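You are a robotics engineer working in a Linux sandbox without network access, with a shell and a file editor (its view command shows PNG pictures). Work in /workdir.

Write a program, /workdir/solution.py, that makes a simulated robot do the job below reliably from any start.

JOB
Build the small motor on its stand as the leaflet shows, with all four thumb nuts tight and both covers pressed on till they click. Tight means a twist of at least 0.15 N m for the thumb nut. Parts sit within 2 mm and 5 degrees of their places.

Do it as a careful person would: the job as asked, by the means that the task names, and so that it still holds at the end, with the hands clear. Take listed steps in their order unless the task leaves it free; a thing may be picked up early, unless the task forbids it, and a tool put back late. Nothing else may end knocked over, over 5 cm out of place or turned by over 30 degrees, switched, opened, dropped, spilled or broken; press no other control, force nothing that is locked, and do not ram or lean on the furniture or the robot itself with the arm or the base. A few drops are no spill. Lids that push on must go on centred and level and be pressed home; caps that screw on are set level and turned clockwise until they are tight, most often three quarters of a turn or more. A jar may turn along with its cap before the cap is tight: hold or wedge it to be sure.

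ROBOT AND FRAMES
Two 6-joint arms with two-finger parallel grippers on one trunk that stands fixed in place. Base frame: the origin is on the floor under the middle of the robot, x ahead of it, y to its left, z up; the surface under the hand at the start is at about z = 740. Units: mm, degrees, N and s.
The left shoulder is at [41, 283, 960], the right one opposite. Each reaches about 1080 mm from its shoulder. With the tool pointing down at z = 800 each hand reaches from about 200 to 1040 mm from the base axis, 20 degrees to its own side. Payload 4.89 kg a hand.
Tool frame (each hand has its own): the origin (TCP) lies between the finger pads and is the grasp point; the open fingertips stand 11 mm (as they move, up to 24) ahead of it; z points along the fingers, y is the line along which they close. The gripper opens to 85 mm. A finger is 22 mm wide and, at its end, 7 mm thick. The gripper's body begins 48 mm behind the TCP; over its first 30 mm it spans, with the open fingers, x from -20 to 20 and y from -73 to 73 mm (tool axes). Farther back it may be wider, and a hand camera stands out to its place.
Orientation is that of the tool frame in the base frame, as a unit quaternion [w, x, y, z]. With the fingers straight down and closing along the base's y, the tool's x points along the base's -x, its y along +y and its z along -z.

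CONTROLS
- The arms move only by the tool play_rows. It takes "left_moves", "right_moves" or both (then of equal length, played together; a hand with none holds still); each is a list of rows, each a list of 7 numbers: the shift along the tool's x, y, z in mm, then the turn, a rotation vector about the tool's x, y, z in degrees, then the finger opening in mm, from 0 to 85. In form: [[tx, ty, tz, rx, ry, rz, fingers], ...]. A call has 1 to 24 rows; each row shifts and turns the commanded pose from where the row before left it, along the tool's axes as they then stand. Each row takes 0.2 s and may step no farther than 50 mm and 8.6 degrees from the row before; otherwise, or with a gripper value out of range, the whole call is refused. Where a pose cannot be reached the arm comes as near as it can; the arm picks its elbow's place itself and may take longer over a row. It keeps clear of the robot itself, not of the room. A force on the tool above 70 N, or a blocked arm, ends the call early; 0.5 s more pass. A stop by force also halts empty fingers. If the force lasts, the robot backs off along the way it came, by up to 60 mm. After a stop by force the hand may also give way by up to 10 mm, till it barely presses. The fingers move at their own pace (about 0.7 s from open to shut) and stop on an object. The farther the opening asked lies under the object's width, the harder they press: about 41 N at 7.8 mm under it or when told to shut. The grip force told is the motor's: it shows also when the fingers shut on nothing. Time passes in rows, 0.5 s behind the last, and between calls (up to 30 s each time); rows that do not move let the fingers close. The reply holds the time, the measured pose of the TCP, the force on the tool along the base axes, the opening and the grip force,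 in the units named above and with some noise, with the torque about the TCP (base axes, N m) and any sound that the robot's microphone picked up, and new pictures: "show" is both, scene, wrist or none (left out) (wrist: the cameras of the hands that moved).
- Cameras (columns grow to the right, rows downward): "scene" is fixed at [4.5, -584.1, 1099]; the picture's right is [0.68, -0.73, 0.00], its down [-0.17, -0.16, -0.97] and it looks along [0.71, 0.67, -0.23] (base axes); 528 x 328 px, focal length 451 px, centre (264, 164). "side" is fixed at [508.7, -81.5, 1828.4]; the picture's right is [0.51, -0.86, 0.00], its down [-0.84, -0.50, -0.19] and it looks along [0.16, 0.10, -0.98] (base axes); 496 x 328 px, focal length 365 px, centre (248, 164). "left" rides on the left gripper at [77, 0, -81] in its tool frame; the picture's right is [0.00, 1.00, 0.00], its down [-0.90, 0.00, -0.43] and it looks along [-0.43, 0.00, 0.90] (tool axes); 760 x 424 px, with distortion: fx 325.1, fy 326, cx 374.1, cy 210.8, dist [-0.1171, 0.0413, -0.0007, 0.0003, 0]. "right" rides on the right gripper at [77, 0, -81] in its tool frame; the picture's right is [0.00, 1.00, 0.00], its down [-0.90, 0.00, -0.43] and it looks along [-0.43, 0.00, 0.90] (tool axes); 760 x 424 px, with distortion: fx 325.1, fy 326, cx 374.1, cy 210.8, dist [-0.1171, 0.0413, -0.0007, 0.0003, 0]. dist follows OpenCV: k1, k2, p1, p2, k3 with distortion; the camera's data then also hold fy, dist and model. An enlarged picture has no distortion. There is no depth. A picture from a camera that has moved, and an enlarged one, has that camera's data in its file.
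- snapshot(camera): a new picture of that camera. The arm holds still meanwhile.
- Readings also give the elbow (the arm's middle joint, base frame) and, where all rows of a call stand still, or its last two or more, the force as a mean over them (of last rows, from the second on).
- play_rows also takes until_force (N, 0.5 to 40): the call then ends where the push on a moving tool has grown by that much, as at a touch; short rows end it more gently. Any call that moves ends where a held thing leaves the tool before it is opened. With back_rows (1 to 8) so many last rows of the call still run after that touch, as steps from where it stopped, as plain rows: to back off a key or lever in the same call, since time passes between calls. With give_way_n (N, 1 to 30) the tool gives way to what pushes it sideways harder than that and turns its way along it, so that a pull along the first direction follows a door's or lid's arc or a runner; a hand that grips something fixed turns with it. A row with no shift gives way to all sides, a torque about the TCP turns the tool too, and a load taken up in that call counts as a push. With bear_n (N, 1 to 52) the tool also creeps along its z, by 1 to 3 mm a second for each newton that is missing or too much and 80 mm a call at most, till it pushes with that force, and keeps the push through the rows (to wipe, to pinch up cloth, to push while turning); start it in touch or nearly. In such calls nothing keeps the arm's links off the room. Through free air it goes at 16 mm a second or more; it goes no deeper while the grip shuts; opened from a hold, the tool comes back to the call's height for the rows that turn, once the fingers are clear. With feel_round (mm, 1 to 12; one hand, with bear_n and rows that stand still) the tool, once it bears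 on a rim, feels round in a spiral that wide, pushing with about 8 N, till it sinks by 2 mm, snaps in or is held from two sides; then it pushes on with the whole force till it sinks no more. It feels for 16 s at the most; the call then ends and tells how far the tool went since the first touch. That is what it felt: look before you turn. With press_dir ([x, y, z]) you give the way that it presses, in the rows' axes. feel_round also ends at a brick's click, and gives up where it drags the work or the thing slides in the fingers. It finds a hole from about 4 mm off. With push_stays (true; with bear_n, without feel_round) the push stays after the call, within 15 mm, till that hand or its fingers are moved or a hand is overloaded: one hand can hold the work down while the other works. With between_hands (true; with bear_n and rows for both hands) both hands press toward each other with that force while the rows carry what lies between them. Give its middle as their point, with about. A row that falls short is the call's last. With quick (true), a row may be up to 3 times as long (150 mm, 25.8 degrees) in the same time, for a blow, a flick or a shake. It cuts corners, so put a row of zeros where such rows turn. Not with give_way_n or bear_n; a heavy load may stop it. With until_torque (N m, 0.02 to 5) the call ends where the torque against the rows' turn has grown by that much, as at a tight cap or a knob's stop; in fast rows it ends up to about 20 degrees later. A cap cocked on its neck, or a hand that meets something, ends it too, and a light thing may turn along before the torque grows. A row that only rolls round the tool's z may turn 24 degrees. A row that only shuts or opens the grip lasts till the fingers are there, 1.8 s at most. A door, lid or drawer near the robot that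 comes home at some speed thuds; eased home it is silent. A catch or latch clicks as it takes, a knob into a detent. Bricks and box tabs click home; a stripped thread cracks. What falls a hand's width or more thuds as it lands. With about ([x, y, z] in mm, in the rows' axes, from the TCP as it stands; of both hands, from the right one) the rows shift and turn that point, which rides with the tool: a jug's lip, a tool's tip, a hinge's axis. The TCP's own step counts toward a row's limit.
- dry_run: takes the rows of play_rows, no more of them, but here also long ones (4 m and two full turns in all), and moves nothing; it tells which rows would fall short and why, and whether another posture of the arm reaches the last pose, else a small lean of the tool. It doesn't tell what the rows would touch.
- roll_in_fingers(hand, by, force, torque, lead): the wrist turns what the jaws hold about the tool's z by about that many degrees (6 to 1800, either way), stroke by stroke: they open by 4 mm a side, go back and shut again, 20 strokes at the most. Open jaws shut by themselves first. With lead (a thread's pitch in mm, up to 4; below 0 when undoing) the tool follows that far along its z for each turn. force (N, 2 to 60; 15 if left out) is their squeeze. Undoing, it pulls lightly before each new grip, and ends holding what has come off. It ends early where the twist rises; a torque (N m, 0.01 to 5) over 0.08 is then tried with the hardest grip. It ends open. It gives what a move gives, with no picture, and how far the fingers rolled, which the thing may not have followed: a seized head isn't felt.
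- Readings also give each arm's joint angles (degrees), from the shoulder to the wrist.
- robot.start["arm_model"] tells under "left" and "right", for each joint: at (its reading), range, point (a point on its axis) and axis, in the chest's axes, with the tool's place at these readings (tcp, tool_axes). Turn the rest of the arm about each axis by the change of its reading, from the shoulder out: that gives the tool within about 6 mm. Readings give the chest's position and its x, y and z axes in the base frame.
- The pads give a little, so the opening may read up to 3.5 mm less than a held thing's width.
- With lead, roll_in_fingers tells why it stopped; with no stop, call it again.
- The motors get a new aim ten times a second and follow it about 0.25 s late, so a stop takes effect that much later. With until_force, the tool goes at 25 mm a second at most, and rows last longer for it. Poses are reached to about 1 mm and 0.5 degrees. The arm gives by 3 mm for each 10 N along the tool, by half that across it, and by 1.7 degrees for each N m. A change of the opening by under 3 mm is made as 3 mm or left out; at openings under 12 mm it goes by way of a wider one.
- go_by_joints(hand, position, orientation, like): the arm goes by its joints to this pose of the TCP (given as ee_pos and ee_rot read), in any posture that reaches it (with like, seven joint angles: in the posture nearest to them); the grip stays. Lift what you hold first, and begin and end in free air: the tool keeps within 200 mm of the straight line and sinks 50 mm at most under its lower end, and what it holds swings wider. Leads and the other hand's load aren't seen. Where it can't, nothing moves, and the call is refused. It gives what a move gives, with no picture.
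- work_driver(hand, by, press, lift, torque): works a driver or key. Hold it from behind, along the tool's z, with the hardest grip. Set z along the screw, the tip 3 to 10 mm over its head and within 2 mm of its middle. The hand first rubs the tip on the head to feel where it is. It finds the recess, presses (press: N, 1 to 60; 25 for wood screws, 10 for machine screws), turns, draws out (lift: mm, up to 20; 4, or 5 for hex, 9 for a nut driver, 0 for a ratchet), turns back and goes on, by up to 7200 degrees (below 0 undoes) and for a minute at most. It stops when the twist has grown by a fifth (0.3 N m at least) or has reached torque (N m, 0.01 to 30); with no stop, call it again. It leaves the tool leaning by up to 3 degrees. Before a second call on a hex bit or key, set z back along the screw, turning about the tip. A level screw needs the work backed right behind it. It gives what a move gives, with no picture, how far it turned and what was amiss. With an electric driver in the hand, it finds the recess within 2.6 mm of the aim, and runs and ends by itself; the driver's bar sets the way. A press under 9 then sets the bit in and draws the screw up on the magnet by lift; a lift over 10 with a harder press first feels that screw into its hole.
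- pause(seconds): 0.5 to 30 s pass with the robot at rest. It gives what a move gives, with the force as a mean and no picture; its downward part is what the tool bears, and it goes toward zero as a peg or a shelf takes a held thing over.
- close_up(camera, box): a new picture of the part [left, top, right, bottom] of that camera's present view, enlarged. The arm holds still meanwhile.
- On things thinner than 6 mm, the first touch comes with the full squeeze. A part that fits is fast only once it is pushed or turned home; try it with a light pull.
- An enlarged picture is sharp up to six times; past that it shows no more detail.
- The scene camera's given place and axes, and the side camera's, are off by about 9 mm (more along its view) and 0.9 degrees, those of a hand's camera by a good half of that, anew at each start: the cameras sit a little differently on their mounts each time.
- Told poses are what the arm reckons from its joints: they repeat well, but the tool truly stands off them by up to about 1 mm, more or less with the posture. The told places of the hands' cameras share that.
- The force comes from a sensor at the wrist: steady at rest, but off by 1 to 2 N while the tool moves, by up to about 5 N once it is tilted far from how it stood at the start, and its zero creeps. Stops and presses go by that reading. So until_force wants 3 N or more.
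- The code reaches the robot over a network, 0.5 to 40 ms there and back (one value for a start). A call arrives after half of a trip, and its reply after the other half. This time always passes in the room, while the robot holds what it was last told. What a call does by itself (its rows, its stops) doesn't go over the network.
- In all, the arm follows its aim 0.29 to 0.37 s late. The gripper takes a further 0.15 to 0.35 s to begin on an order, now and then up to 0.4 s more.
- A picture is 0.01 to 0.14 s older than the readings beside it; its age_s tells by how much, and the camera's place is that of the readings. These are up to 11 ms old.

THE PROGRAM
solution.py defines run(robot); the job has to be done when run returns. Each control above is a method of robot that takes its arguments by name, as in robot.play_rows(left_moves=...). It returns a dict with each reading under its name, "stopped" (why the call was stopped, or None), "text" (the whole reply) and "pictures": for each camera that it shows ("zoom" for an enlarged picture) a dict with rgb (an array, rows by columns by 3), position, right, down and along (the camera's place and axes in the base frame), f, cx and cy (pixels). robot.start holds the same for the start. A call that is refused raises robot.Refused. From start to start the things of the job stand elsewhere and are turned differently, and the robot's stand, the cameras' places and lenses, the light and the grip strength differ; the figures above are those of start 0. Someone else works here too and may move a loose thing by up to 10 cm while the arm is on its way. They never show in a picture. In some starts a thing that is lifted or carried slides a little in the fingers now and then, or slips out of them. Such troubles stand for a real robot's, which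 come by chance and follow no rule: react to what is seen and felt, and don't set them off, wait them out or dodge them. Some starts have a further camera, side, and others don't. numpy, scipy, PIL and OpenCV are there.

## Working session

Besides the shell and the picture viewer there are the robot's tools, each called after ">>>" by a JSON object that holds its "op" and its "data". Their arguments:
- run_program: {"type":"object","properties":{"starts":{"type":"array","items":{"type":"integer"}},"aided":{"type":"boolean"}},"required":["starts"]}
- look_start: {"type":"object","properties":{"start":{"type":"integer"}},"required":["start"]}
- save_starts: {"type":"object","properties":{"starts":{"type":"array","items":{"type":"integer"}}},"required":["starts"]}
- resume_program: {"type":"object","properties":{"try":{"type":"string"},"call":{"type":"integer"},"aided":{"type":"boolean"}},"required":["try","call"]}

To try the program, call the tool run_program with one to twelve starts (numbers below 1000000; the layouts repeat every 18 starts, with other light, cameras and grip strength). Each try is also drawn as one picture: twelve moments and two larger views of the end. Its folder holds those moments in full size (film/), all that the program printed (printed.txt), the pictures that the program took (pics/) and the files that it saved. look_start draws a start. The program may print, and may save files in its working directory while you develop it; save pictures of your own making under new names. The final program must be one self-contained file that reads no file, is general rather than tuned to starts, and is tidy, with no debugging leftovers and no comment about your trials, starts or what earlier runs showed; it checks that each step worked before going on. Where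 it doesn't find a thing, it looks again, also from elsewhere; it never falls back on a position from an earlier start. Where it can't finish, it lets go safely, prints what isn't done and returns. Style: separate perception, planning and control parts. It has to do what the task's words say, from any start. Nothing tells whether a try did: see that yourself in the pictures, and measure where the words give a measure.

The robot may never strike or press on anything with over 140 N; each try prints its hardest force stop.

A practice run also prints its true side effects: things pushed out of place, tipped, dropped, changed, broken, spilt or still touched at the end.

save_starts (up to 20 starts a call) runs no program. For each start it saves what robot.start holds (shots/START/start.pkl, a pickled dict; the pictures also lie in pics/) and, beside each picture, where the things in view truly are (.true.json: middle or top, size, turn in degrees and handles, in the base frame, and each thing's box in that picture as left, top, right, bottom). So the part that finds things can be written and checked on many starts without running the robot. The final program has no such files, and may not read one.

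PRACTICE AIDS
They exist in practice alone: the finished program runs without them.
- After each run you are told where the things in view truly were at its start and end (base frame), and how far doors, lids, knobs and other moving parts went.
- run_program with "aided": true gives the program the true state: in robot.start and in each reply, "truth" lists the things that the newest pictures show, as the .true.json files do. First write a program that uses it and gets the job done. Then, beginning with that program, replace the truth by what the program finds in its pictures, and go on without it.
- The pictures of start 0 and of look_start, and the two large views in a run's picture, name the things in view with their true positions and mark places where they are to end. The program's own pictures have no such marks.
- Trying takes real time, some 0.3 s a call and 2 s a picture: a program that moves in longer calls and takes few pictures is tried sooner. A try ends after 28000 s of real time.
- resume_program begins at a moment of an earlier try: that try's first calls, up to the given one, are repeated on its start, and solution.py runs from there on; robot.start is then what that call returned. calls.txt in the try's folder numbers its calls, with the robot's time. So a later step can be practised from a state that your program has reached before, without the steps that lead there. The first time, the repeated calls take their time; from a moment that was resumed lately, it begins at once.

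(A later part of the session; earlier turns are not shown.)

```bash
cd /workdir && cat dev/build.py && wc -l dev/src/*.py && cat dev/src/10_geometry.py dev/src/20_models.py
```

```text
import glob,sys
s=''.join(open(f).read() for f in sorted(glob.glob('/workdir/dev/src/*.py')))
for t in sys.argv[1:]: s+='\n'+open(f'/workdir/dev/{t}.py').read()
open('/workdir/solution.py','w').write(s); compile(s,'s','exec')
  202 dev/src/10_geometry.py
  160 dev/src/20_models.py
  196 dev/src/30_vision.py
  132 dev/src/35_detect.py
  178 dev/src/40_planning.py
  102 dev/src/50_control.py
  152 dev/src/60_job.py
 1122 total
"""Builds the small motor on its stand, step by step as its leaflet shows.

Perception fits edge models of the parts to pictures of the hand cameras, planning picks the arm
and the grip for each part, and control moves the arms and feels each part home.
Units: mm, degrees, N, in the robot's base frame unless said otherwise.
"""
import functools
import itertools
from dataclasses import dataclass, field

import cv2
import numpy as np
from scipy import ndimage
from scipy.spatial.transform import Rotation

# =================================================================================================
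# Geometry
# =================================================================================================

UP = np.array([0.0, 0.0, 1.0])
TABLE_Z = 740.0


def vec(*values):
    return np.array(values, float)


def turn(x=0.0, y=0.0, z=0.0):
    """The rotation matrix of a rotation vector given in degrees."""
    return cv2.Rodrigues(np.radians(vec(x, y, z)))[0]


def turn_vector(R):
    return np.degrees(Rotation.from_matrix(R).as_rotvec())


def wrap(angle, period=360.0):
    return (angle + period / 2) % period - period / 2


def unit(v):
    return v / np.maximum(np.linalg.norm(v, axis=-1, keepdims=True), 1e-9)


class Pose:
    """A frame: its origin p and its axes, the columns of R."""

    def __init__(self, p=(0, 0, 0), R=None):
        self.p = np.array(p, float)
        self.R = np.eye(3) if R is None else R

    def __matmul__(self, other):
        return Pose(self.apply(other.p), self.R @ other.R)

    def apply(self, points):
        return np.asarray(points, float) @ self.R.T + self.p

    def local(self, points):
        return (np.asarray(points, float) - self.p) @ self.R

    def inverse(self):
        return Pose(-self.p @ self.R, self.R.T)

    def shifted(self, shift):
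        return Pose(self.p + shift, self.R)

    def raised(self, height):
        return self.shifted(UP * height)

    def nudged(self, step):
        """Shifted by step[:3] and turned by step[3:] about its origin, along the parent's axes."""
        return Pose(self.p + step[:3], turn(*step[3:6]) @ self.R)

    @property
    def yaw(self):
        return float(np.degrees(np.arctan2(self.R[1, 0], self.R[0, 0])))

    @property
    def tilt(self):
        return float(np.degrees(np.arccos(np.clip(self.R[2, 2], -1, 1))))


def upright(p, yaw=0.0):
    return Pose(p, turn(z=yaw))


def hand_down(yaw=0.0, lean=0.0):
    """Tool axes with the fingers down, the camera looking toward yaw and the tips leant that way."""
    return turn(z=yaw) @ turn(y=180.0 - lean)


def hand_yaw(R):
    return float(np.degrees(np.arctan2(-R[0, 1], R[1, 1])))


def fingertip(opening):
    """How far the fingertips stand ahead of the TCP; the linkage swings them out as they shut."""
    return np.sqrt(57.5 ** 2 - (opening / 2 - 5.5) ** 2) - 33.0


# =================================================================================================
# Shapes: solids that know their own edges and what they hide
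# =================================================================================================

def ring(radius, z, at=(0, 0), arc=(0, 360)):
    """Points and tangents along a level circle."""
    count = int(np.clip(radius * 5, 28, 110) * (arc[1] - arc[0]) / 360) + 1
    a = np.radians(arc[0] + (arc[1] - arc[0]) * (np.arange(count) + 0.5) / count)
    c, s = np.cos(a), np.sin(a)
    return np.column_stack([at[0] + radius * c, at[1] + radius * s, z + 0 * a, -s, c, 0 * a])


def line(a, b, spacing=1.5):
    """Points and tangents along a straight edge."""
    a, b = vec(*a), vec(*b)
    count = max(3, int(np.linalg.norm(b - a) / spacing))
    t = (np.arange(count)[:, None] + 0.5) / count
    return np.hstack([a + t * (b - a), np.tile(unit(b - a), (count, 1))])


def frame(half_x, half_y, z, at=(0, 0), corner=0.0, spacing=1.5):
    """Points and tangents round a level rectangle, with rounded corners if they are large."""
    x, y, edges = half_x - corner, half_y - corner, []
    for s in (-1, 1):
        edges.append(line((at[0] - x, at[1] + s * half_y, z), (at[0] + x, at[1] + s * half_y, z), spacing))
        edges.append(line((at[0] + s * half_x, at[1] - y, z), (at[0] + s * half_x, at[1] + y, z), spacing))
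    if corner > 3:
        for k, (sx, sy) in enumerate([(1, 1), (-1, 1), (-1, -1), (1, -1)]):
            edges.append(ring(corner, z, (at[0] + sx * x, at[1] + sy * y), (90 * k, 90 * k + 90)))
    return np.vstack(edges)


def prism_distance(across, z, low, high):
    """Signed distance to an upright prism, given the signed distance to its section."""
    along = np.maximum(low - z, z - high)
    return np.hypot(np.maximum(across, 0), np.maximum(along, 0)) + np.minimum(np.maximum(across, along), 0)


@dataclass
class Tube:
    """An upright cylinder, perhaps bored; with outline, its two sides count as edges."""
    radius: float
    low: float
    high: float
    bore: float = 0.0
    at: tuple = (0.0, 0.0)
    outline: bool = False

    def distance(self, p):
        r = np.hypot(p[..., 0] - self.at[0], p[..., 1] - self.at[1])
        across = np.maximum(r - self.radius, self.bore - r) if self.bore else r - self.radius
        return prism_distance(across, p[..., 2], self.low, self.high)

    def hull(self):
        return np.vstack([ring(self.radius, z, self.at)[::2, :3] for z in (self.low, self.high)])

    def sides(self, eye):
        d = eye[:2] - self.at
        if not self.outline or np.hypot(*d) < self.radius + 8:
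            return []
        toward, half = np.arctan2(d[1], d[0]), np.arccos(self.radius / np.hypot(*d))
        feet = [self.at + self.radius * vec(np.cos(a), np.sin(a)) for a in (toward - half, toward + half)]
        spacing = max(0.6, (self.high - self.low) / 24)
        return [line((*f, self.low + 0.8), (*f, self.high - 0.8), spacing) for f in feet]


@dataclass
class Block:
    """An upright box, its upright edges rounded by corner."""
    half_x: float
    half_y: float
    low: float
    high: float
    at: tuple = (0.0, 0.0)
    corner: float = 0.0

    def distance(self, p):
        dx = np.abs(p[..., 0] - self.at[0]) - self.half_x + self.corner
        dy = np.abs(p[..., 1] - self.at[1]) - self.half_y + self.corner
        across = np.hypot(np.maximum(dx, 0), np.maximum(dy, 0)) + np.minimum(np.maximum(dx, dy), 0)
        return prism_distance(across - self.corner, p[..., 2], self.low, self.high)

    def hull(self):
        return np.array(list(itertools.product((self.at[0] - self.half_x, self.at[0] + self.half_x),
                                               (self.at[1] - self.half_y, self.at[1] + self.half_y),
                                               (self.low, self.high))), float)

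    def sides(self, eye):
        return []


class Shape:
    """Edges to look for in a picture, and the solids that may hide them or stand in the way."""

    def __init__(self, edges=(), solids=()):
        self.edges, self.solids = list(edges), list(solids)

    def samples(self, eye):
        return np.vstack(self.edges + [e for solid in self.solids for e in solid.sides(eye)])

    def distance(self, points):
        return np.min([solid.distance(points) for solid in self.solids], axis=0)

# =================================================================================================
# Models of the parts, the fixtures and the hand. A part's origin is the middle of its foot.
# =================================================================================================

MAT, BLACK, GREY, GOLD, RED, BLUE, GREEN, UNKNOWN = range(8)


def annulus(inner, outer, z):
    """Points spread over a level ring or disc."""
    return np.vstack([ring(r, z)[::3, :3] for r in np.linspace(inner, outer, 3)])


def panel(half_x, half_y, z, at=(0, 0)):
    """Points spread over a level rectangle."""
    return np.array([(at[0] + x, at[1] + y, z) for x in np.linspace(-half_x, half_x, 7)
                     for y in np.linspace(-half_y, half_y, 7)])


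def wall(radius, low, high):
    """Points spread over the side of a cylinder."""
    return np.vstack([ring(radius, z)[::3, :3] for z in np.linspace(low, high, 3)])


def surround(half_x, half_y=None):
    """Points on the bench round a part."""
    return (ring(half_x, 0)[::2] if half_y is None else frame(half_x, half_y, 0, spacing=5))[:, :3]


def box_shape(half_x, half_y, height, more=()):
    posts = [line((x, y, 1), (x, y, height - 1)) for x in (-half_x + 0.15, half_x - 0.15)
             for y in (-half_y + 0.15, half_y - 0.15)]
    rims = [frame(half_x - 0.1, half_y - 0.1, z, corner=0.8, spacing=0.8) for z in (0.2, height - 0.2)]
    return Shape(rims + posts + list(more), [Block(half_x, half_y, 0, height)])


@dataclass(eq=False)
class Kind:
    """A kind of part: how it looks and how it is held."""
    name: str
    count: int
    shape: Shape
    height: float
    radius: float  # of the circle that holds its footprint
    patches: list  # (points, colours, least share of the points that show one of the colours)
    widths: tuple  # between the pads, for a grip along its x and along its y; one value if round
    depth: float  # how far below its top the fingertips go
    period: float = 0.0  # the turn after which its outline repeats; 0 if round


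RODS = [(35.0, 35.0), (35.0, -35.0), (-35.0, -35.0), (-35.0, 35.0)]
SCREWS = [(x, y) for x in (-6, 0, 6) for y in (-4, 4)]

BLOCK = Kind("terminal block", 1, box_shape(10, 9, 24, [ring(2, 24.6, at)[::2] for at in SCREWS]), 24.8, 13.5,
             [(frame(8.7, 7.7, 24)[:, :3], (GREEN,), 0.45),
              (np.array([(*at, 24.6) for at in SCREWS]), (GREY, MAT), 0.3), (surround(15, 14), (MAT,), 0.5)],
             (20.0, 18.0), 11.0, 180.0)
CAPACITOR = Kind("capacitor", 1, box_shape(13, 9, 26), 26.0, 16.0,
                 [(panel(11, 7, 26), (GOLD,), 0.9), (frame(13.2, 9.2, 22, spacing=3)[:, :3], (GOLD,), 0.0),
                  (surround(18, 14), (MAT,), 0.5)], (26.0, 18.0), 11.0, 180.0)
LID = Kind("terminal box lid", 1, box_shape(29.6, 14.3, 26), 26.0, 33.0,
           [(panel(27, 12, 26), (GREY,), 0.9), (surround(35, 20), (MAT,), 0.6)], (59.2, 28.6), 16.0, 180.0)
BEARING = Kind("bearing", 2,
               Shape([ring(13.25, 9.6), ring(8.5, 9.6), ring(6.75, 10), ring(15.3, 10), ring(16, 9.2),
                      ring(16, 0.7)], [Tube(16, 0, 9.6, 6.1)]), 10.0, 16.0,
               [(annulus(10, 12, 10), (RED,), 0.6), (annulus(1, 4, 10), (BLACK, MAT, GREY), 0.6),
                (surround(22), (MAT,), 0.5)], (32.0,), 5.0)
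STATOR = Kind("stator", 1,
              Shape([ring(36.8, 63.9), ring(39.6, 64), ring(20.8, 48.6)],
                    [Tube(41, 0, 62, 37), Tube(40, 0, 64, 37), Tube(37, 0, 48.5, 21), Tube(33, 48, 57, 24)]),
              64.0, 42.0,
              [(ring(38.5, 64)[:, :3], (BLUE,), 0.6), (annulus(26, 30, 58), (RED, GOLD, GREY, BLACK), 0.7),
               (surround(50), (MAT,), 0.5)], (82.5,), 24.0)
ROTOR = Kind("rotor", 1,
             Shape([ring(3.9, 132), ring(5, 130.8), ring(5.9, 114.4), ring(8.5, 94.2), ring(16.5, 82.1),
                    ring(19.9, 77), ring(20, 44)],
                   [Tube(5, 114, 131, outline=True), Tube(6, 94, 114, outline=True),
                    Tube(8.6, 82, 94, outline=True), Tube(16.5, 38, 82), Tube(20, 44, 77, outline=True),
                    Tube(6, 0, 38, outline=True)]), 132.0, 20.0,
             [(annulus(10.5, 15.5, 82.3), (GREY,), 0.7), (wall(20.3, 50, 72), (BLACK, GREY, MAT), 0.0),
              (ring(24, 77)[::2, :3], (MAT,), 0.5), (annulus(1, 3, 132), (GREY, BLACK), 0.5)], (10.0,), 15.0)
SHIELD = Kind("rear end shield", 1,
              Shape([frame(44, 44, 11, corner=8, spacing=2), frame(44, 44, 3, corner=8, spacing=3),
                     ring(6.8, 21.6), ring(19.9, 23), ring(20.6, 22)] + [ring(2.7, 11, at) for at in RODS],
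                    [Block(44, 44, 3, 11, corner=8), Tube(20.6, 11, 22.5, 6.9)]), 23.0, 59.0,
              [(frame(39, 39, 11, corner=14, spacing=4)[:, :3], (GREY,), 0.85), (annulus(10, 18, 23), (GREY,), 0.8),
               (annulus(0.5, 3, 22), (BLACK, MAT), 0.3), (surround(51, 51), (MAT,), 0.6)], (41.0, 41.0), 10.0, 90.0)
SLEEVE = Kind("spacer sleeve", 4,
              Shape([ring(6.1, 12), ring(6.45, 11.5), ring(2.85, 11.2), ring(6.45, 0.4)],
                    [Tube(6.45, 0, 11.7, 2.9, outline=True)]), 12.0, 6.5,
              [(annulus(1, 4.5, 12), (BLACK,), 0.8), (wall(6.6, 4, 9), (BLACK,), 0.0),
               (surround(11.5), (MAT,), 0.7)], (12.9,), 9.0)
NUT = Kind("thumb nut", 4,
           Shape([ring(2.85, 9.1), ring(3.55, 10), ring(10.2, 10), ring(10.7, 9.3), ring(10.7, 0.5)],
                 [Tube(10.7, 0, 9.6, 2.9, outline=True)]), 10.0, 11.0,
           [(annulus(5, 9, 10), (GOLD,), 0.8), (surround(15.5), (MAT,), 0.7)], (21.4,), 8.0)
WHEEL = Kind("encoder wheel", 1,
             Shape([ring(5.05, 13.4), ring(8.4, 14), ring(9, 13.3), ring(16.9, 1.5), ring(9, 1.5)],
                   [Tube(9, 1.5, 13.6, 5.1, outline=True), Tube(17, 0, 1.5, 5.1)]), 14.0, 17.0,
             [(annulus(6.3, 7.7, 14), (GOLD,), 0.6), (annulus(11, 15.5, 1.5), (GREY, BLACK), 0.6),
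              (surround(22), (MAT,), 0.5)], (18.0,), 9.0)
COVER = Kind("encoder cover", 1,
             Shape([ring(21.6, 36), ring(22.9, 34.8), ring(23, 0.2)], [Tube(23, 0, 35.3, outline=True)]), 36.0, 23.0,
             [(annulus(4, 20, 36), (BLACK,), 0.85), (wall(23.2, 6, 30), (BLACK,), 0.0), (surround(30), (MAT,), 0.6)],
             (46.0,), 16.0)
KINDS = [STATOR, SHIELD, ROTOR, COVER, LID, CAPACITOR, BEARING, WHEEL, BLOCK, NUT, SLEEVE]

# The stand's origin is the middle of the front end shield's upper face; the terminal box lies toward -x.
STAND_HEIGHT = 44.4
BOX_X = -72.2
ROD_TOP = 96.0
ROD_SOLIDS = [Tube(2.5, 0, ROD_TOP - 1.5, at=at, outline=True) for at in RODS]
STAND = Shape([frame(44, 44, 0, corner=8, spacing=2), ring(7.1, 0), ring(17.05, 7.5), ring(19.9, 7.4),
               ring(35.4, 2.5)] + [ring(1.6, ROD_TOP - 0.2, at) for at in RODS],
              [Block(44, 44, -8, 0, corner=8), Tube(20, 0, 7.4, 16.5), Block(12, 27.4, 0, 8.7, (BOX_X, 0)),
               Block(15, 30, -8, 0, (BOX_X, 0)), Block(51, 51, -STAND_HEIGHT, -3),
               Block(97, 71, -STAND_HEIGHT, -33, (-30, 0))] + ROD_SOLIDS)
STAND_PATCHES = [(annulus(22, 40, 0), (GREY,), 0.8), (panel(7, 22, 8, (BOX_X, 0)), (BLACK,), 0.6),
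                 (np.vstack([panel(1, 8, -3, (47.5 * s, 38 * t)) for s in (-1, 1) for t in (-1, 1)]
                            + [panel(8, 1, -3, (38 * s, 47.5 * t)) for s in (-1, 1) for t in (-1, 1)]),
                  (RED, GOLD), 0.4)]

POST = Kind("rotor rest", 1, Shape([ring(15, 50)], [Tube(15, 0, 50), Block(28, 28, 0, 7)]), 50.0, 40.0,
            [(annulus(8, 13, 50), (GREY,), 0.8), (frame(23, 23, 4, spacing=4)[:, :3], (GREY,), 0.8),
             (surround(33, 33), (MAT,), 0.5)], (30.0,), 0.0, 90.0)

# The leaflet is a tent; its origin is the middle of the foot of its front, which leans back along +x.
LEAFLET_FRONT = Pose(R=turn(y=30.0))
LEAFLET_SHEET = Shape([], [Block(3, 217, -5, 312, (3, 0))])
LEAFLET_FLOOR = Shape([], [Block(150, 217, 0, 8, (160, 0))])
LEAFLET_PATCHES = [
    (LEAFLET_FRONT.apply([(0, y, 4) for y in range(-205, 206, 10)]), (GREY,), 0.6),
    (LEAFLET_FRONT.apply([(0, y, z) for y in (-208, 208) for z in range(10, 120, 8)]), (GREY,), 0.6),
    (LEAFLET_FRONT.apply([(0, y, z) for y in range(-200, 201, 25) for z in (20, 45, 70)]), (GREY,), 0.5),
    (np.array([(-7.0, y, 0) for y in range(-225, 226, 10)]), (MAT,), 0.6),
    (np.array([(x, y, 0.0) for x in (0, 4, 8, 12) for y in (-230, -224, 224, 230)]), (MAT,), 0.0)]

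CAMERA_MOUNT = Pose((77.0, 0.0, -81.0), turn(y=-25.5) @ turn(z=90.0))  # in the tool frame, as told


def hand_solids(opening):
    """The gripper's pads, finger links, body and camera, in the tool frame."""
    half, tip, solids = opening / 2, fingertip(opening), []
    for s in (-1, 1):
        solids += [Block(11, 3.75, tip - 37.5, tip, (0, s * (half + 3.75))),
                   Block(8, 4, tip - 38, tip - 7, (0, s * (half + 11))),
                   Block(14, 15, tip - 58, tip - 37, (0, s * (half + 17)))]
    reach = max(half + 32, 62)
    return solids + [Block(20, max(half + 14, 22), -70, tip - 39), Block(14, reach, -100, tip - 52),
                     Block(20, 43, -100, -66), Tube(39, -150, -92), Block(14, 20, -115, -80, (-40, 0)),
                     Block(17, 16, -108, -73, (79, 0)), Block(18, 12, -118, -92, (50, 0))]


def pad_shape(opening):
    """The bright side faces of the two pads, as the hand's own camera sees them."""
    half, tip, edges = opening / 2, fingertip(opening), []
    for s in (-1, 1):
        edges += [line((11, s * (half + y), tip - 34), (11, s * (half + y), tip - 6), 1.0) for y in (1.55, 6.8)]
        edges += [line((11, s * (half + 2), tip - z), (11, s * (half + 6.4), tip - z), 0.4) for z in (2.25, 36.3)]
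    return Shape(edges, [Block(1, 1, -1, 0)])
```

```bash
cd /workdir && cat dev/src/30_vision.py dev/src/35_detect.py
```

```text
# =================================================================================================
# Perception: pictures and edge fitting
# =================================================================================================

class View:
    """One picture with its camera. The camera's told pose is put right by the mount's offset."""

    def __init__(self, picture, mount=None):
        self.rgb = picture["rgb"]
        axes = np.column_stack([picture["right"], picture["down"], picture["along"]])
        self.told = Pose(picture["position"], Rotation.from_matrix(axes).as_matrix())
        self.pose = self.told @ (mount or Pose())
        self.focal = vec(picture["f"], picture.get("fy", picture["f"]))
        self.centre = vec(picture["cx"], picture["cy"]) - 0.5
        self.dist = picture.get("dist")
        self.screens = []  # (shape, pose) of what else stands in the picture
        self._levels = {}

    def project(self, points, pose=None):
        q = (pose or self.pose).local(points)
        xy = q[..., :2] / np.maximum(q[..., 2:], 1.0)
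        if self.dist is not None:
            r2 = np.minimum((xy * xy).sum(-1, keepdims=True), 4.0)
            xy = xy * (1 + r2 * (self.dist[0] + r2 * self.dist[1]))
        return xy * self.focal + self.centre

    def rays(self, pixels):
        xy = bent = (np.asarray(pixels, float) - self.centre) / self.focal
        for _ in range(8 if self.dist is not None else 0):
            r2 = (xy * xy).sum(-1, keepdims=True)
            xy = bent / (1 + r2 * (self.dist[0] + r2 * self.dist[1]))
        return np.concatenate([xy, np.ones_like(xy[..., :1])], -1) @ self.pose.R.T

    def on_level(self, pixels, z):
        rays = self.rays(pixels)
        return self.pose.p + rays * (z - self.pose.p[2]) / np.minimum(rays[..., 2:], -1e-3)

    def shows(self, pixels, border=2):
        height, width = self.rgb.shape[:2]
        return ((pixels > border) & (pixels < (width - 1 - border, height - 1 - border))).all(-1)

    def scale(self, point):
        """Pixels per mm at a point."""
        return self.focal[0] / max(self.pose.local(point)[2], 20.0)

    def tones(self, blur):
        """The picture in tones that weigh dark and bright edges alike, blurred by so many pixels."""
        blur = round(max(blur, 0.7) * 2) / 2
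        if blur not in self._levels:
            self._levels[blur] = cv2.GaussianBlur(np.sqrt(self.rgb.astype(np.float32) + 6), (0, 0), blur)
        return self._levels[blur]


def read_pixels(image, pixels):
    flat = pixels.reshape(-1, 2).astype(np.float32)
    padded = np.resize(flat, (-(-len(flat) // 512) * 512, 2)).reshape(-1, 512, 2)
    values = cv2.remap(image, padded, None, cv2.INTER_LINEAR, borderMode=cv2.BORDER_REPLICATE)
    return values.reshape(-1, *image.shape[2:])[:len(flat)].reshape(*pixels.shape[:-1], *image.shape[2:])


RAY_STEPS = np.concatenate([np.arange(0.5, 8, 0.7), np.arange(8, 150, 2.5)])


def unhidden(view, points, screens, margin):
    rays = points[:, None] + unit(view.pose.p - points)[:, None] * RAY_STEPS[:, None]
    before_camera = RAY_STEPS < np.linalg.norm(view.pose.p - points, axis=1)[:, None] - 25
    hidden = np.zeros(len(points), bool)
    for shape, pose in screens:
        hidden |= ((shape.distance(pose.local(rays)) < margin) & before_camera).any(1)
    return ~hidden


def edges_in_view(view, shape, pose):
    """The shape's edge points that the view can see, in the shape's frame, with their normals in the picture."""
    samples = shape.samples(pose.local(view.pose.p))
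    points = pose.apply(samples[:, :3])
    pixels = view.project(points)
    along = view.project(pose.apply(samples[:, :3] + 0.1 * samples[:, 3:])) - pixels
    keep = view.shows(pixels, 4) & (np.linalg.norm(along, axis=1) > 0.025 * view.scale(pose.p))
    keep[keep] = unhidden(view, points[keep], [(shape, pose)], -0.35)
    keep[keep] = unhidden(view, points[keep], view.screens, -0.1)
    return samples[keep, :3], unit(along[keep])[:, ::-1] * (1, -1)


EDGE_LEVEL = 0.55  # the step in tone that counts as half an edge


def edge_scores(view, points, normals, poses, blur):
    """For each pose, how well the picture's edges lie along the given ones, from 0 to 1."""
    sigma = max(blur * view.scale(poses[0].p), 1.0)
    image = view.tones(sigma)
    stride = max(1, len(points) // 260)
    points, normals = points[::stride], normals[::stride]
    pixels = view.project(np.stack([pose.apply(points) for pose in poses]))

    def step(direction):
        change = read_pixels(image, pixels + direction * sigma) - read_pixels(image, pixels - direction * sigma)
        return np.sqrt(np.einsum("...k,...k", change, change))

    strength = np.maximum(step(normals) - step(normals[:, ::-1] * (1, -1)), 0)
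    return (strength / (strength + EDGE_LEVEL) * view.shows(pixels)).mean(1)


def search(view, shape, guess, reach, step, yaws=(0.0,), axes=None):
    """The pose near guess, on a grid of level shifts and turns, whose edges match the picture best."""
    axes = np.eye(3)[:2] if axes is None else axes
    grid = np.arange(-np.ceil(reach / step), np.ceil(reach / step) + 1) * step
    shifts = [vec(a, b) @ axes for a in grid for b in grid if np.hypot(a, b) <= reach + step / 2]
    best = (0.0, guess)
    for yaw in yaws:
        turned = guess.nudged(vec(0, 0, 0, 0, 0, yaw))
        points, normals = edges_in_view(view, shape, turned)
        if len(points) >= 12:
            poses = [turned.shifted(shift) for shift in shifts]
            scores = edge_scores(view, points, normals, poses, 0.55 * step)
            best = max(best, (scores.max(), poses[scores.argmax()]), key=lambda found: found[0])
    return best[1], best[0]


def nearest_edges(view, pixels, normals, window):
    """Along each normal, the offset in pixels of the likeliest edge within the window, and its weight."""
    sigma = max(window / 5, 0.9)
    spacing = sigma / 2
    count = int(window / spacing) + 3
    offsets = np.arange(-count, count + 1) * spacing
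    across = pixels[:, None] + normals[:, None] * offsets[:, None]
    aside = normals[:, None, ::-1] * (1, -1) * max(1.5, sigma)
    profile = sum(read_pixels(view.tones(sigma), across + k * aside) for k in (-1, 0, 1)) / 3
    strength = np.linalg.norm(profile[:, 2:] - profile[:, :-2], axis=2) * 2
    before, middle, after = strength[:, :-2], strength[:, 1:-1], strength[:, 2:]
    offsets = offsets[2:-2]
    merit = middle * (middle >= before) * (middle > after) * np.exp(-0.5 * (offsets / (0.6 * window)) ** 2)
    rows, k = np.arange(len(pixels)), merit.argmax(1)
    a, b, c = before[rows, k], middle[rows, k], after[rows, k]
    found = offsets[k] + spacing * np.clip(0.5 * (a - c) / np.minimum(a - 2 * b + c, -1e-6), -0.5, 0.5)
    return found, (merit[rows, k] > 0) * b * b / (b * b + EDGE_LEVEL ** 2)


@dataclass
class Fit:
    values: np.ndarray
    support: float  # the share of the visible edges that were found in their place
    count: int
    pose: Pose = None


def fit_edges(scene, spread, windows):
    """Finds the values for which scene(values), a list of (view, camera pose, shape, pose), matches the pictures.

    spread is how far each value may be expected from zero; windows are the search widths in mm.
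    """
    spread = np.asarray(spread, float)
    values, free = np.zeros(len(spread)), np.flatnonzero(spread)
    support, count = 0.0, 0
    for window in windows:
        matches = []
        for view, camera, shape, pose in scene(values):
            view.pose = camera
            points, normals = edges_in_view(view, shape, pose)
            if len(points) == 0:
                return Fit(values, 0.0, 0)
            pixels, scale = view.project(pose.apply(points)), view.scale(pose.p)
            offsets, weights = nearest_edges(view, pixels, normals, max(window * scale, 2.0))
            matches.append((points, normals, pixels + normals * offsets[:, None], weights, scale))

        def misses(x):
            return np.concatenate([((view.project(pose.apply(points), camera) - found) * normals).sum(1) / scale
                                   for (view, camera, _, pose), (points, normals, found, _, scale)
                                   in zip(scene(x), matches)])

        weights = np.concatenate([m[3] for m in matches])
        grain = np.concatenate([np.full(len(m[0]), max(window / 4, 0.45 / m[4])) for m in matches])
        miss = misses(values)
        slope = np.column_stack([(misses(values + 0.01 * np.eye(len(values))[k]) - miss) * 100 for k in free])
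        change = np.zeros(len(free))
        for _ in range(5):
            w = weights / (1 + ((miss + slope @ change) / grain) ** 2) / (3 * grain) ** 2
            change = -np.linalg.solve((slope.T * w) @ slope + np.diag(spread[free] ** -2),
                                      slope.T @ (w * miss) + values[free] / spread[free] ** 2)
        values[free] += change
        support = float(np.mean((weights > 0.25) & (np.abs(miss + slope @ change) < 2 * grain)))
        count = len(miss)
    for view, camera, _, _ in scene(values):
        view.pose = camera
    return Fit(values, support, count)


FINE = (1.2, 0.8, 0.5, 0.5)


def fit_pose(views, shape, guess, spread, windows=FINE):
    """Refines a pose; spread gives the doubt in x, y, z and in the turns about them (0 holds one fixed)."""
    fit = fit_edges(lambda x: [(v, v.pose, shape, guess.nudged(x)) for v in views], spread, windows)
    fit.pose = guess.nudged(fit.values)
    return fit

# =================================================================================================
# Perception: finding things in wide pictures by their colours
# =================================================================================================

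def colour_offsets(view):
    """Each pixel's red, blue and brightness against the green bench top, as logarithms."""
    rgb = cv2.GaussianBlur(view.rgb.astype(np.float32), (0, 0), 0.8) + 5
    log = np.log(rgb)
    red, blue, light = log[..., 0] - log[..., 1], log[..., 2] - log[..., 1], np.log(rgb.mean(2))
    bench = (red < -0.15) & (blue < -0.05) & (red + blue < -0.4) & (rgb[..., 1] > 45)
    if bench.sum() < 200:
        return red + 0.42, blue + 0.35, light - np.log(100.0), light * 0
    red, blue = red - np.median(red[bench]), blue - np.median(blue[bench])
    green = log[..., 1] - np.median(log[..., 1][bench])
    return red, blue, light - np.median(light[bench]), green


def colour_map(view):
    """Sorts the pixels into the colours of the parts; what the view's screens cover is unknown."""
    red, blue, light, green = colour_offsets(view)
    colours = np.full(red.shape, MAT, np.uint8)
    colours[(red + blue > 0.42) & (red > 0.17)] = GREY
    colours[(red < -0.17) & (blue < 0.1) & (red + blue < -0.25)] = GREEN
    colours[(light < -1.25) | ((light < -0.62) & (red + blue > 0.36))] = BLACK
    colours[(red > 0.36) & (red - blue > 0.62) & (light > -1.2)] = GOLD
    colours[(red > 0.85) & (red + 1.2 * blue > 0.75) & (light > -1.2)] = RED
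    colours[(blue > 0.6) & (blue - red > 0.6)] = BLUE
    for shape, pose in view.screens:
        for solid in shape.solids:
            paint(colours, view, pose.apply(solid.hull()), UNKNOWN)
    return colours


def paint(image, view, points, value, rim=2):
    """Fills the outline of a convex body, given by points of its hull."""
    depth = view.pose.local(points)[:, 2]
    if (depth > 20).sum() >= 3:
        pixels = np.clip(view.project(points[depth > 20]), -4000, 4000)
        hull = cv2.convexHull(np.round(pixels).astype(np.int32))
        cv2.fillConvexPoly(image, hull, value)
        cv2.polylines(image, [hull], True, value, 2 * rim)


def colours_at(view, colours, points):
    pixels = view.project(points)
    index = np.clip(np.round(pixels).astype(int), 0, (colours.shape[1] - 1, colours.shape[0] - 1))
    return np.where(view.shows(pixels, 0), colours[index[..., 1], index[..., 0]], UNKNOWN)


def match_patches(view, colours, patches, shape, guess, reach, step, yaws=(0.0,)):
    """The pose near guess at which the patches show their colours best: (score, pose); 0 if none will do."""
    grid = np.arange(-reach, reach + step / 2, step)
    shifts = np.array([(a, b, 0) for a in grid for b in grid])
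    best = (0.0, guess)
    for yaw in yaws:
        pose = guess.nudged(vec(0, 0, 0, 0, 0, yaw))
        total, allowed = np.zeros(len(shifts)), np.ones(len(shifts), bool)
        for points, wanted, least in patches:
            points = pose.apply(points)
            if shape is not None:
                points = points[unhidden(view, points, [(shape, pose)], -0.4)]
            found = colours_at(view, colours, points + shifts[:, None])
            known = (found != UNKNOWN).sum(1)
            share = np.isin(found, wanted).sum(1) / np.maximum(known, 1)
            seen = known >= max(1, 0.4 * len(points))
            allowed &= (seen & (share >= least)) | (least == 0)
            total += np.where(seen, share, 0.7)
        scores = total * allowed / len(patches)
        top = scores >= scores.max() - 0.004
        if scores.max() > best[0]:
            best = (float(scores.max()), pose.shifted(shifts[top].mean(0)))
    return best


BENCH_X, BENCH_Y = np.arange(380.0, 1200.0, 2.0), np.arange(-720.0, 800.0, 2.0)
BENCH_GRID = np.stack([*np.meshgrid(BENCH_X, BENCH_Y, indexing="ij"), np.zeros((len(BENCH_X), len(BENCH_Y)))], -1)


def seeds(view, colours, patch, foot, limit=14):
    """Places on the bench at which the first, level patch of a thing shows its colours."""
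    points, wanted, least = patch
    found = colours_at(view, colours, BENCH_GRID[::1, ::1] + UP * (foot + points[0, 2]))
    radii = np.hypot(points[:, 0], points[:, 1])
    size = int(radii.max() / 2) + 2
    distance = 2 * np.hypot(*np.mgrid[-size:size + 1, -size:size + 1])
    inner, outer = np.percentile(radii, (0, 60))
    kernel = ((distance >= inner - 1) & (distance <= outer + 1)).astype(np.float32)
    share = cv2.filter2D(np.isin(found, wanted).astype(np.float32), -1, kernel / kernel.sum())
    smooth = cv2.GaussianBlur(share, (0, 0), 1.0 + size / 6)
    clear = cv2.blur((found == MAT).astype(np.float32), (2 * size + 15, 2 * size + 15))
    peaks = (smooth == cv2.dilate(smooth, np.ones((size + 3, size + 3)))) & (share > 0.6 * least) & (clear > 0.06)
    order = np.argsort(-(share + clear)[peaks])[:limit]
    return BENCH_GRID[peaks][order] + UP * foot


@dataclass(eq=False)
class Part:
    kind: Kind
    pose: Pose
    score: float = 0.0


def detect(view, kinds=KINDS):
    """The loose parts that stand upright on the bench in this view."""
    colours, parts = colour_map(view), []
    for kind in kinds:
        yaws = np.arange(0.0, kind.period or 1.0, 10.0)
        reach = 4.0 if kind.radius < 20 else 8.0
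        for seed in seeds(view, colours, kind.patches[0], TABLE_Z):
            if any(np.linalg.norm((seed - p.pose.p)[:2]) < 0.8 * p.kind.radius + 3 for p in parts):
                continue
            score, pose = match_patches(view, colours, kind.patches, kind.shape, upright(seed), reach, reach / 4, yaws)
            if score > 0.7:
                parts.append(Part(kind, pose, score))
    return parts


def find_stand(view):
    colours = colour_map(view)
    found = [match_patches(view, colours, STAND_PATCHES, None, upright(seed), 12, 2, np.arange(-24, 25, 4))
             for seed in seeds(view, colours, STAND_PATCHES[0], TABLE_Z + STAND_HEIGHT)]
    return max(found, key=lambda f: f[0], default=(0.0, None))


def find_leaflet(view, stand):
    """The leaflet stands somewhere behind the stand, facing the robot."""
    colours = colour_map(view)
    loose = [(points, wanted, 0.0) for points, wanted, _ in LEAFLET_PATCHES]
    guess = upright((*stand.apply((230, -80, 0))[:2], TABLE_Z), stand.yaw)
    _, rough = match_patches(view, colours, loose, None, guess, 144, 6, np.arange(-18, 19, 2))
    return match_patches(view, colours, LEAFLET_PATCHES, None, rough, 16, 2, np.arange(-3, 3.1, 0.5))
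```

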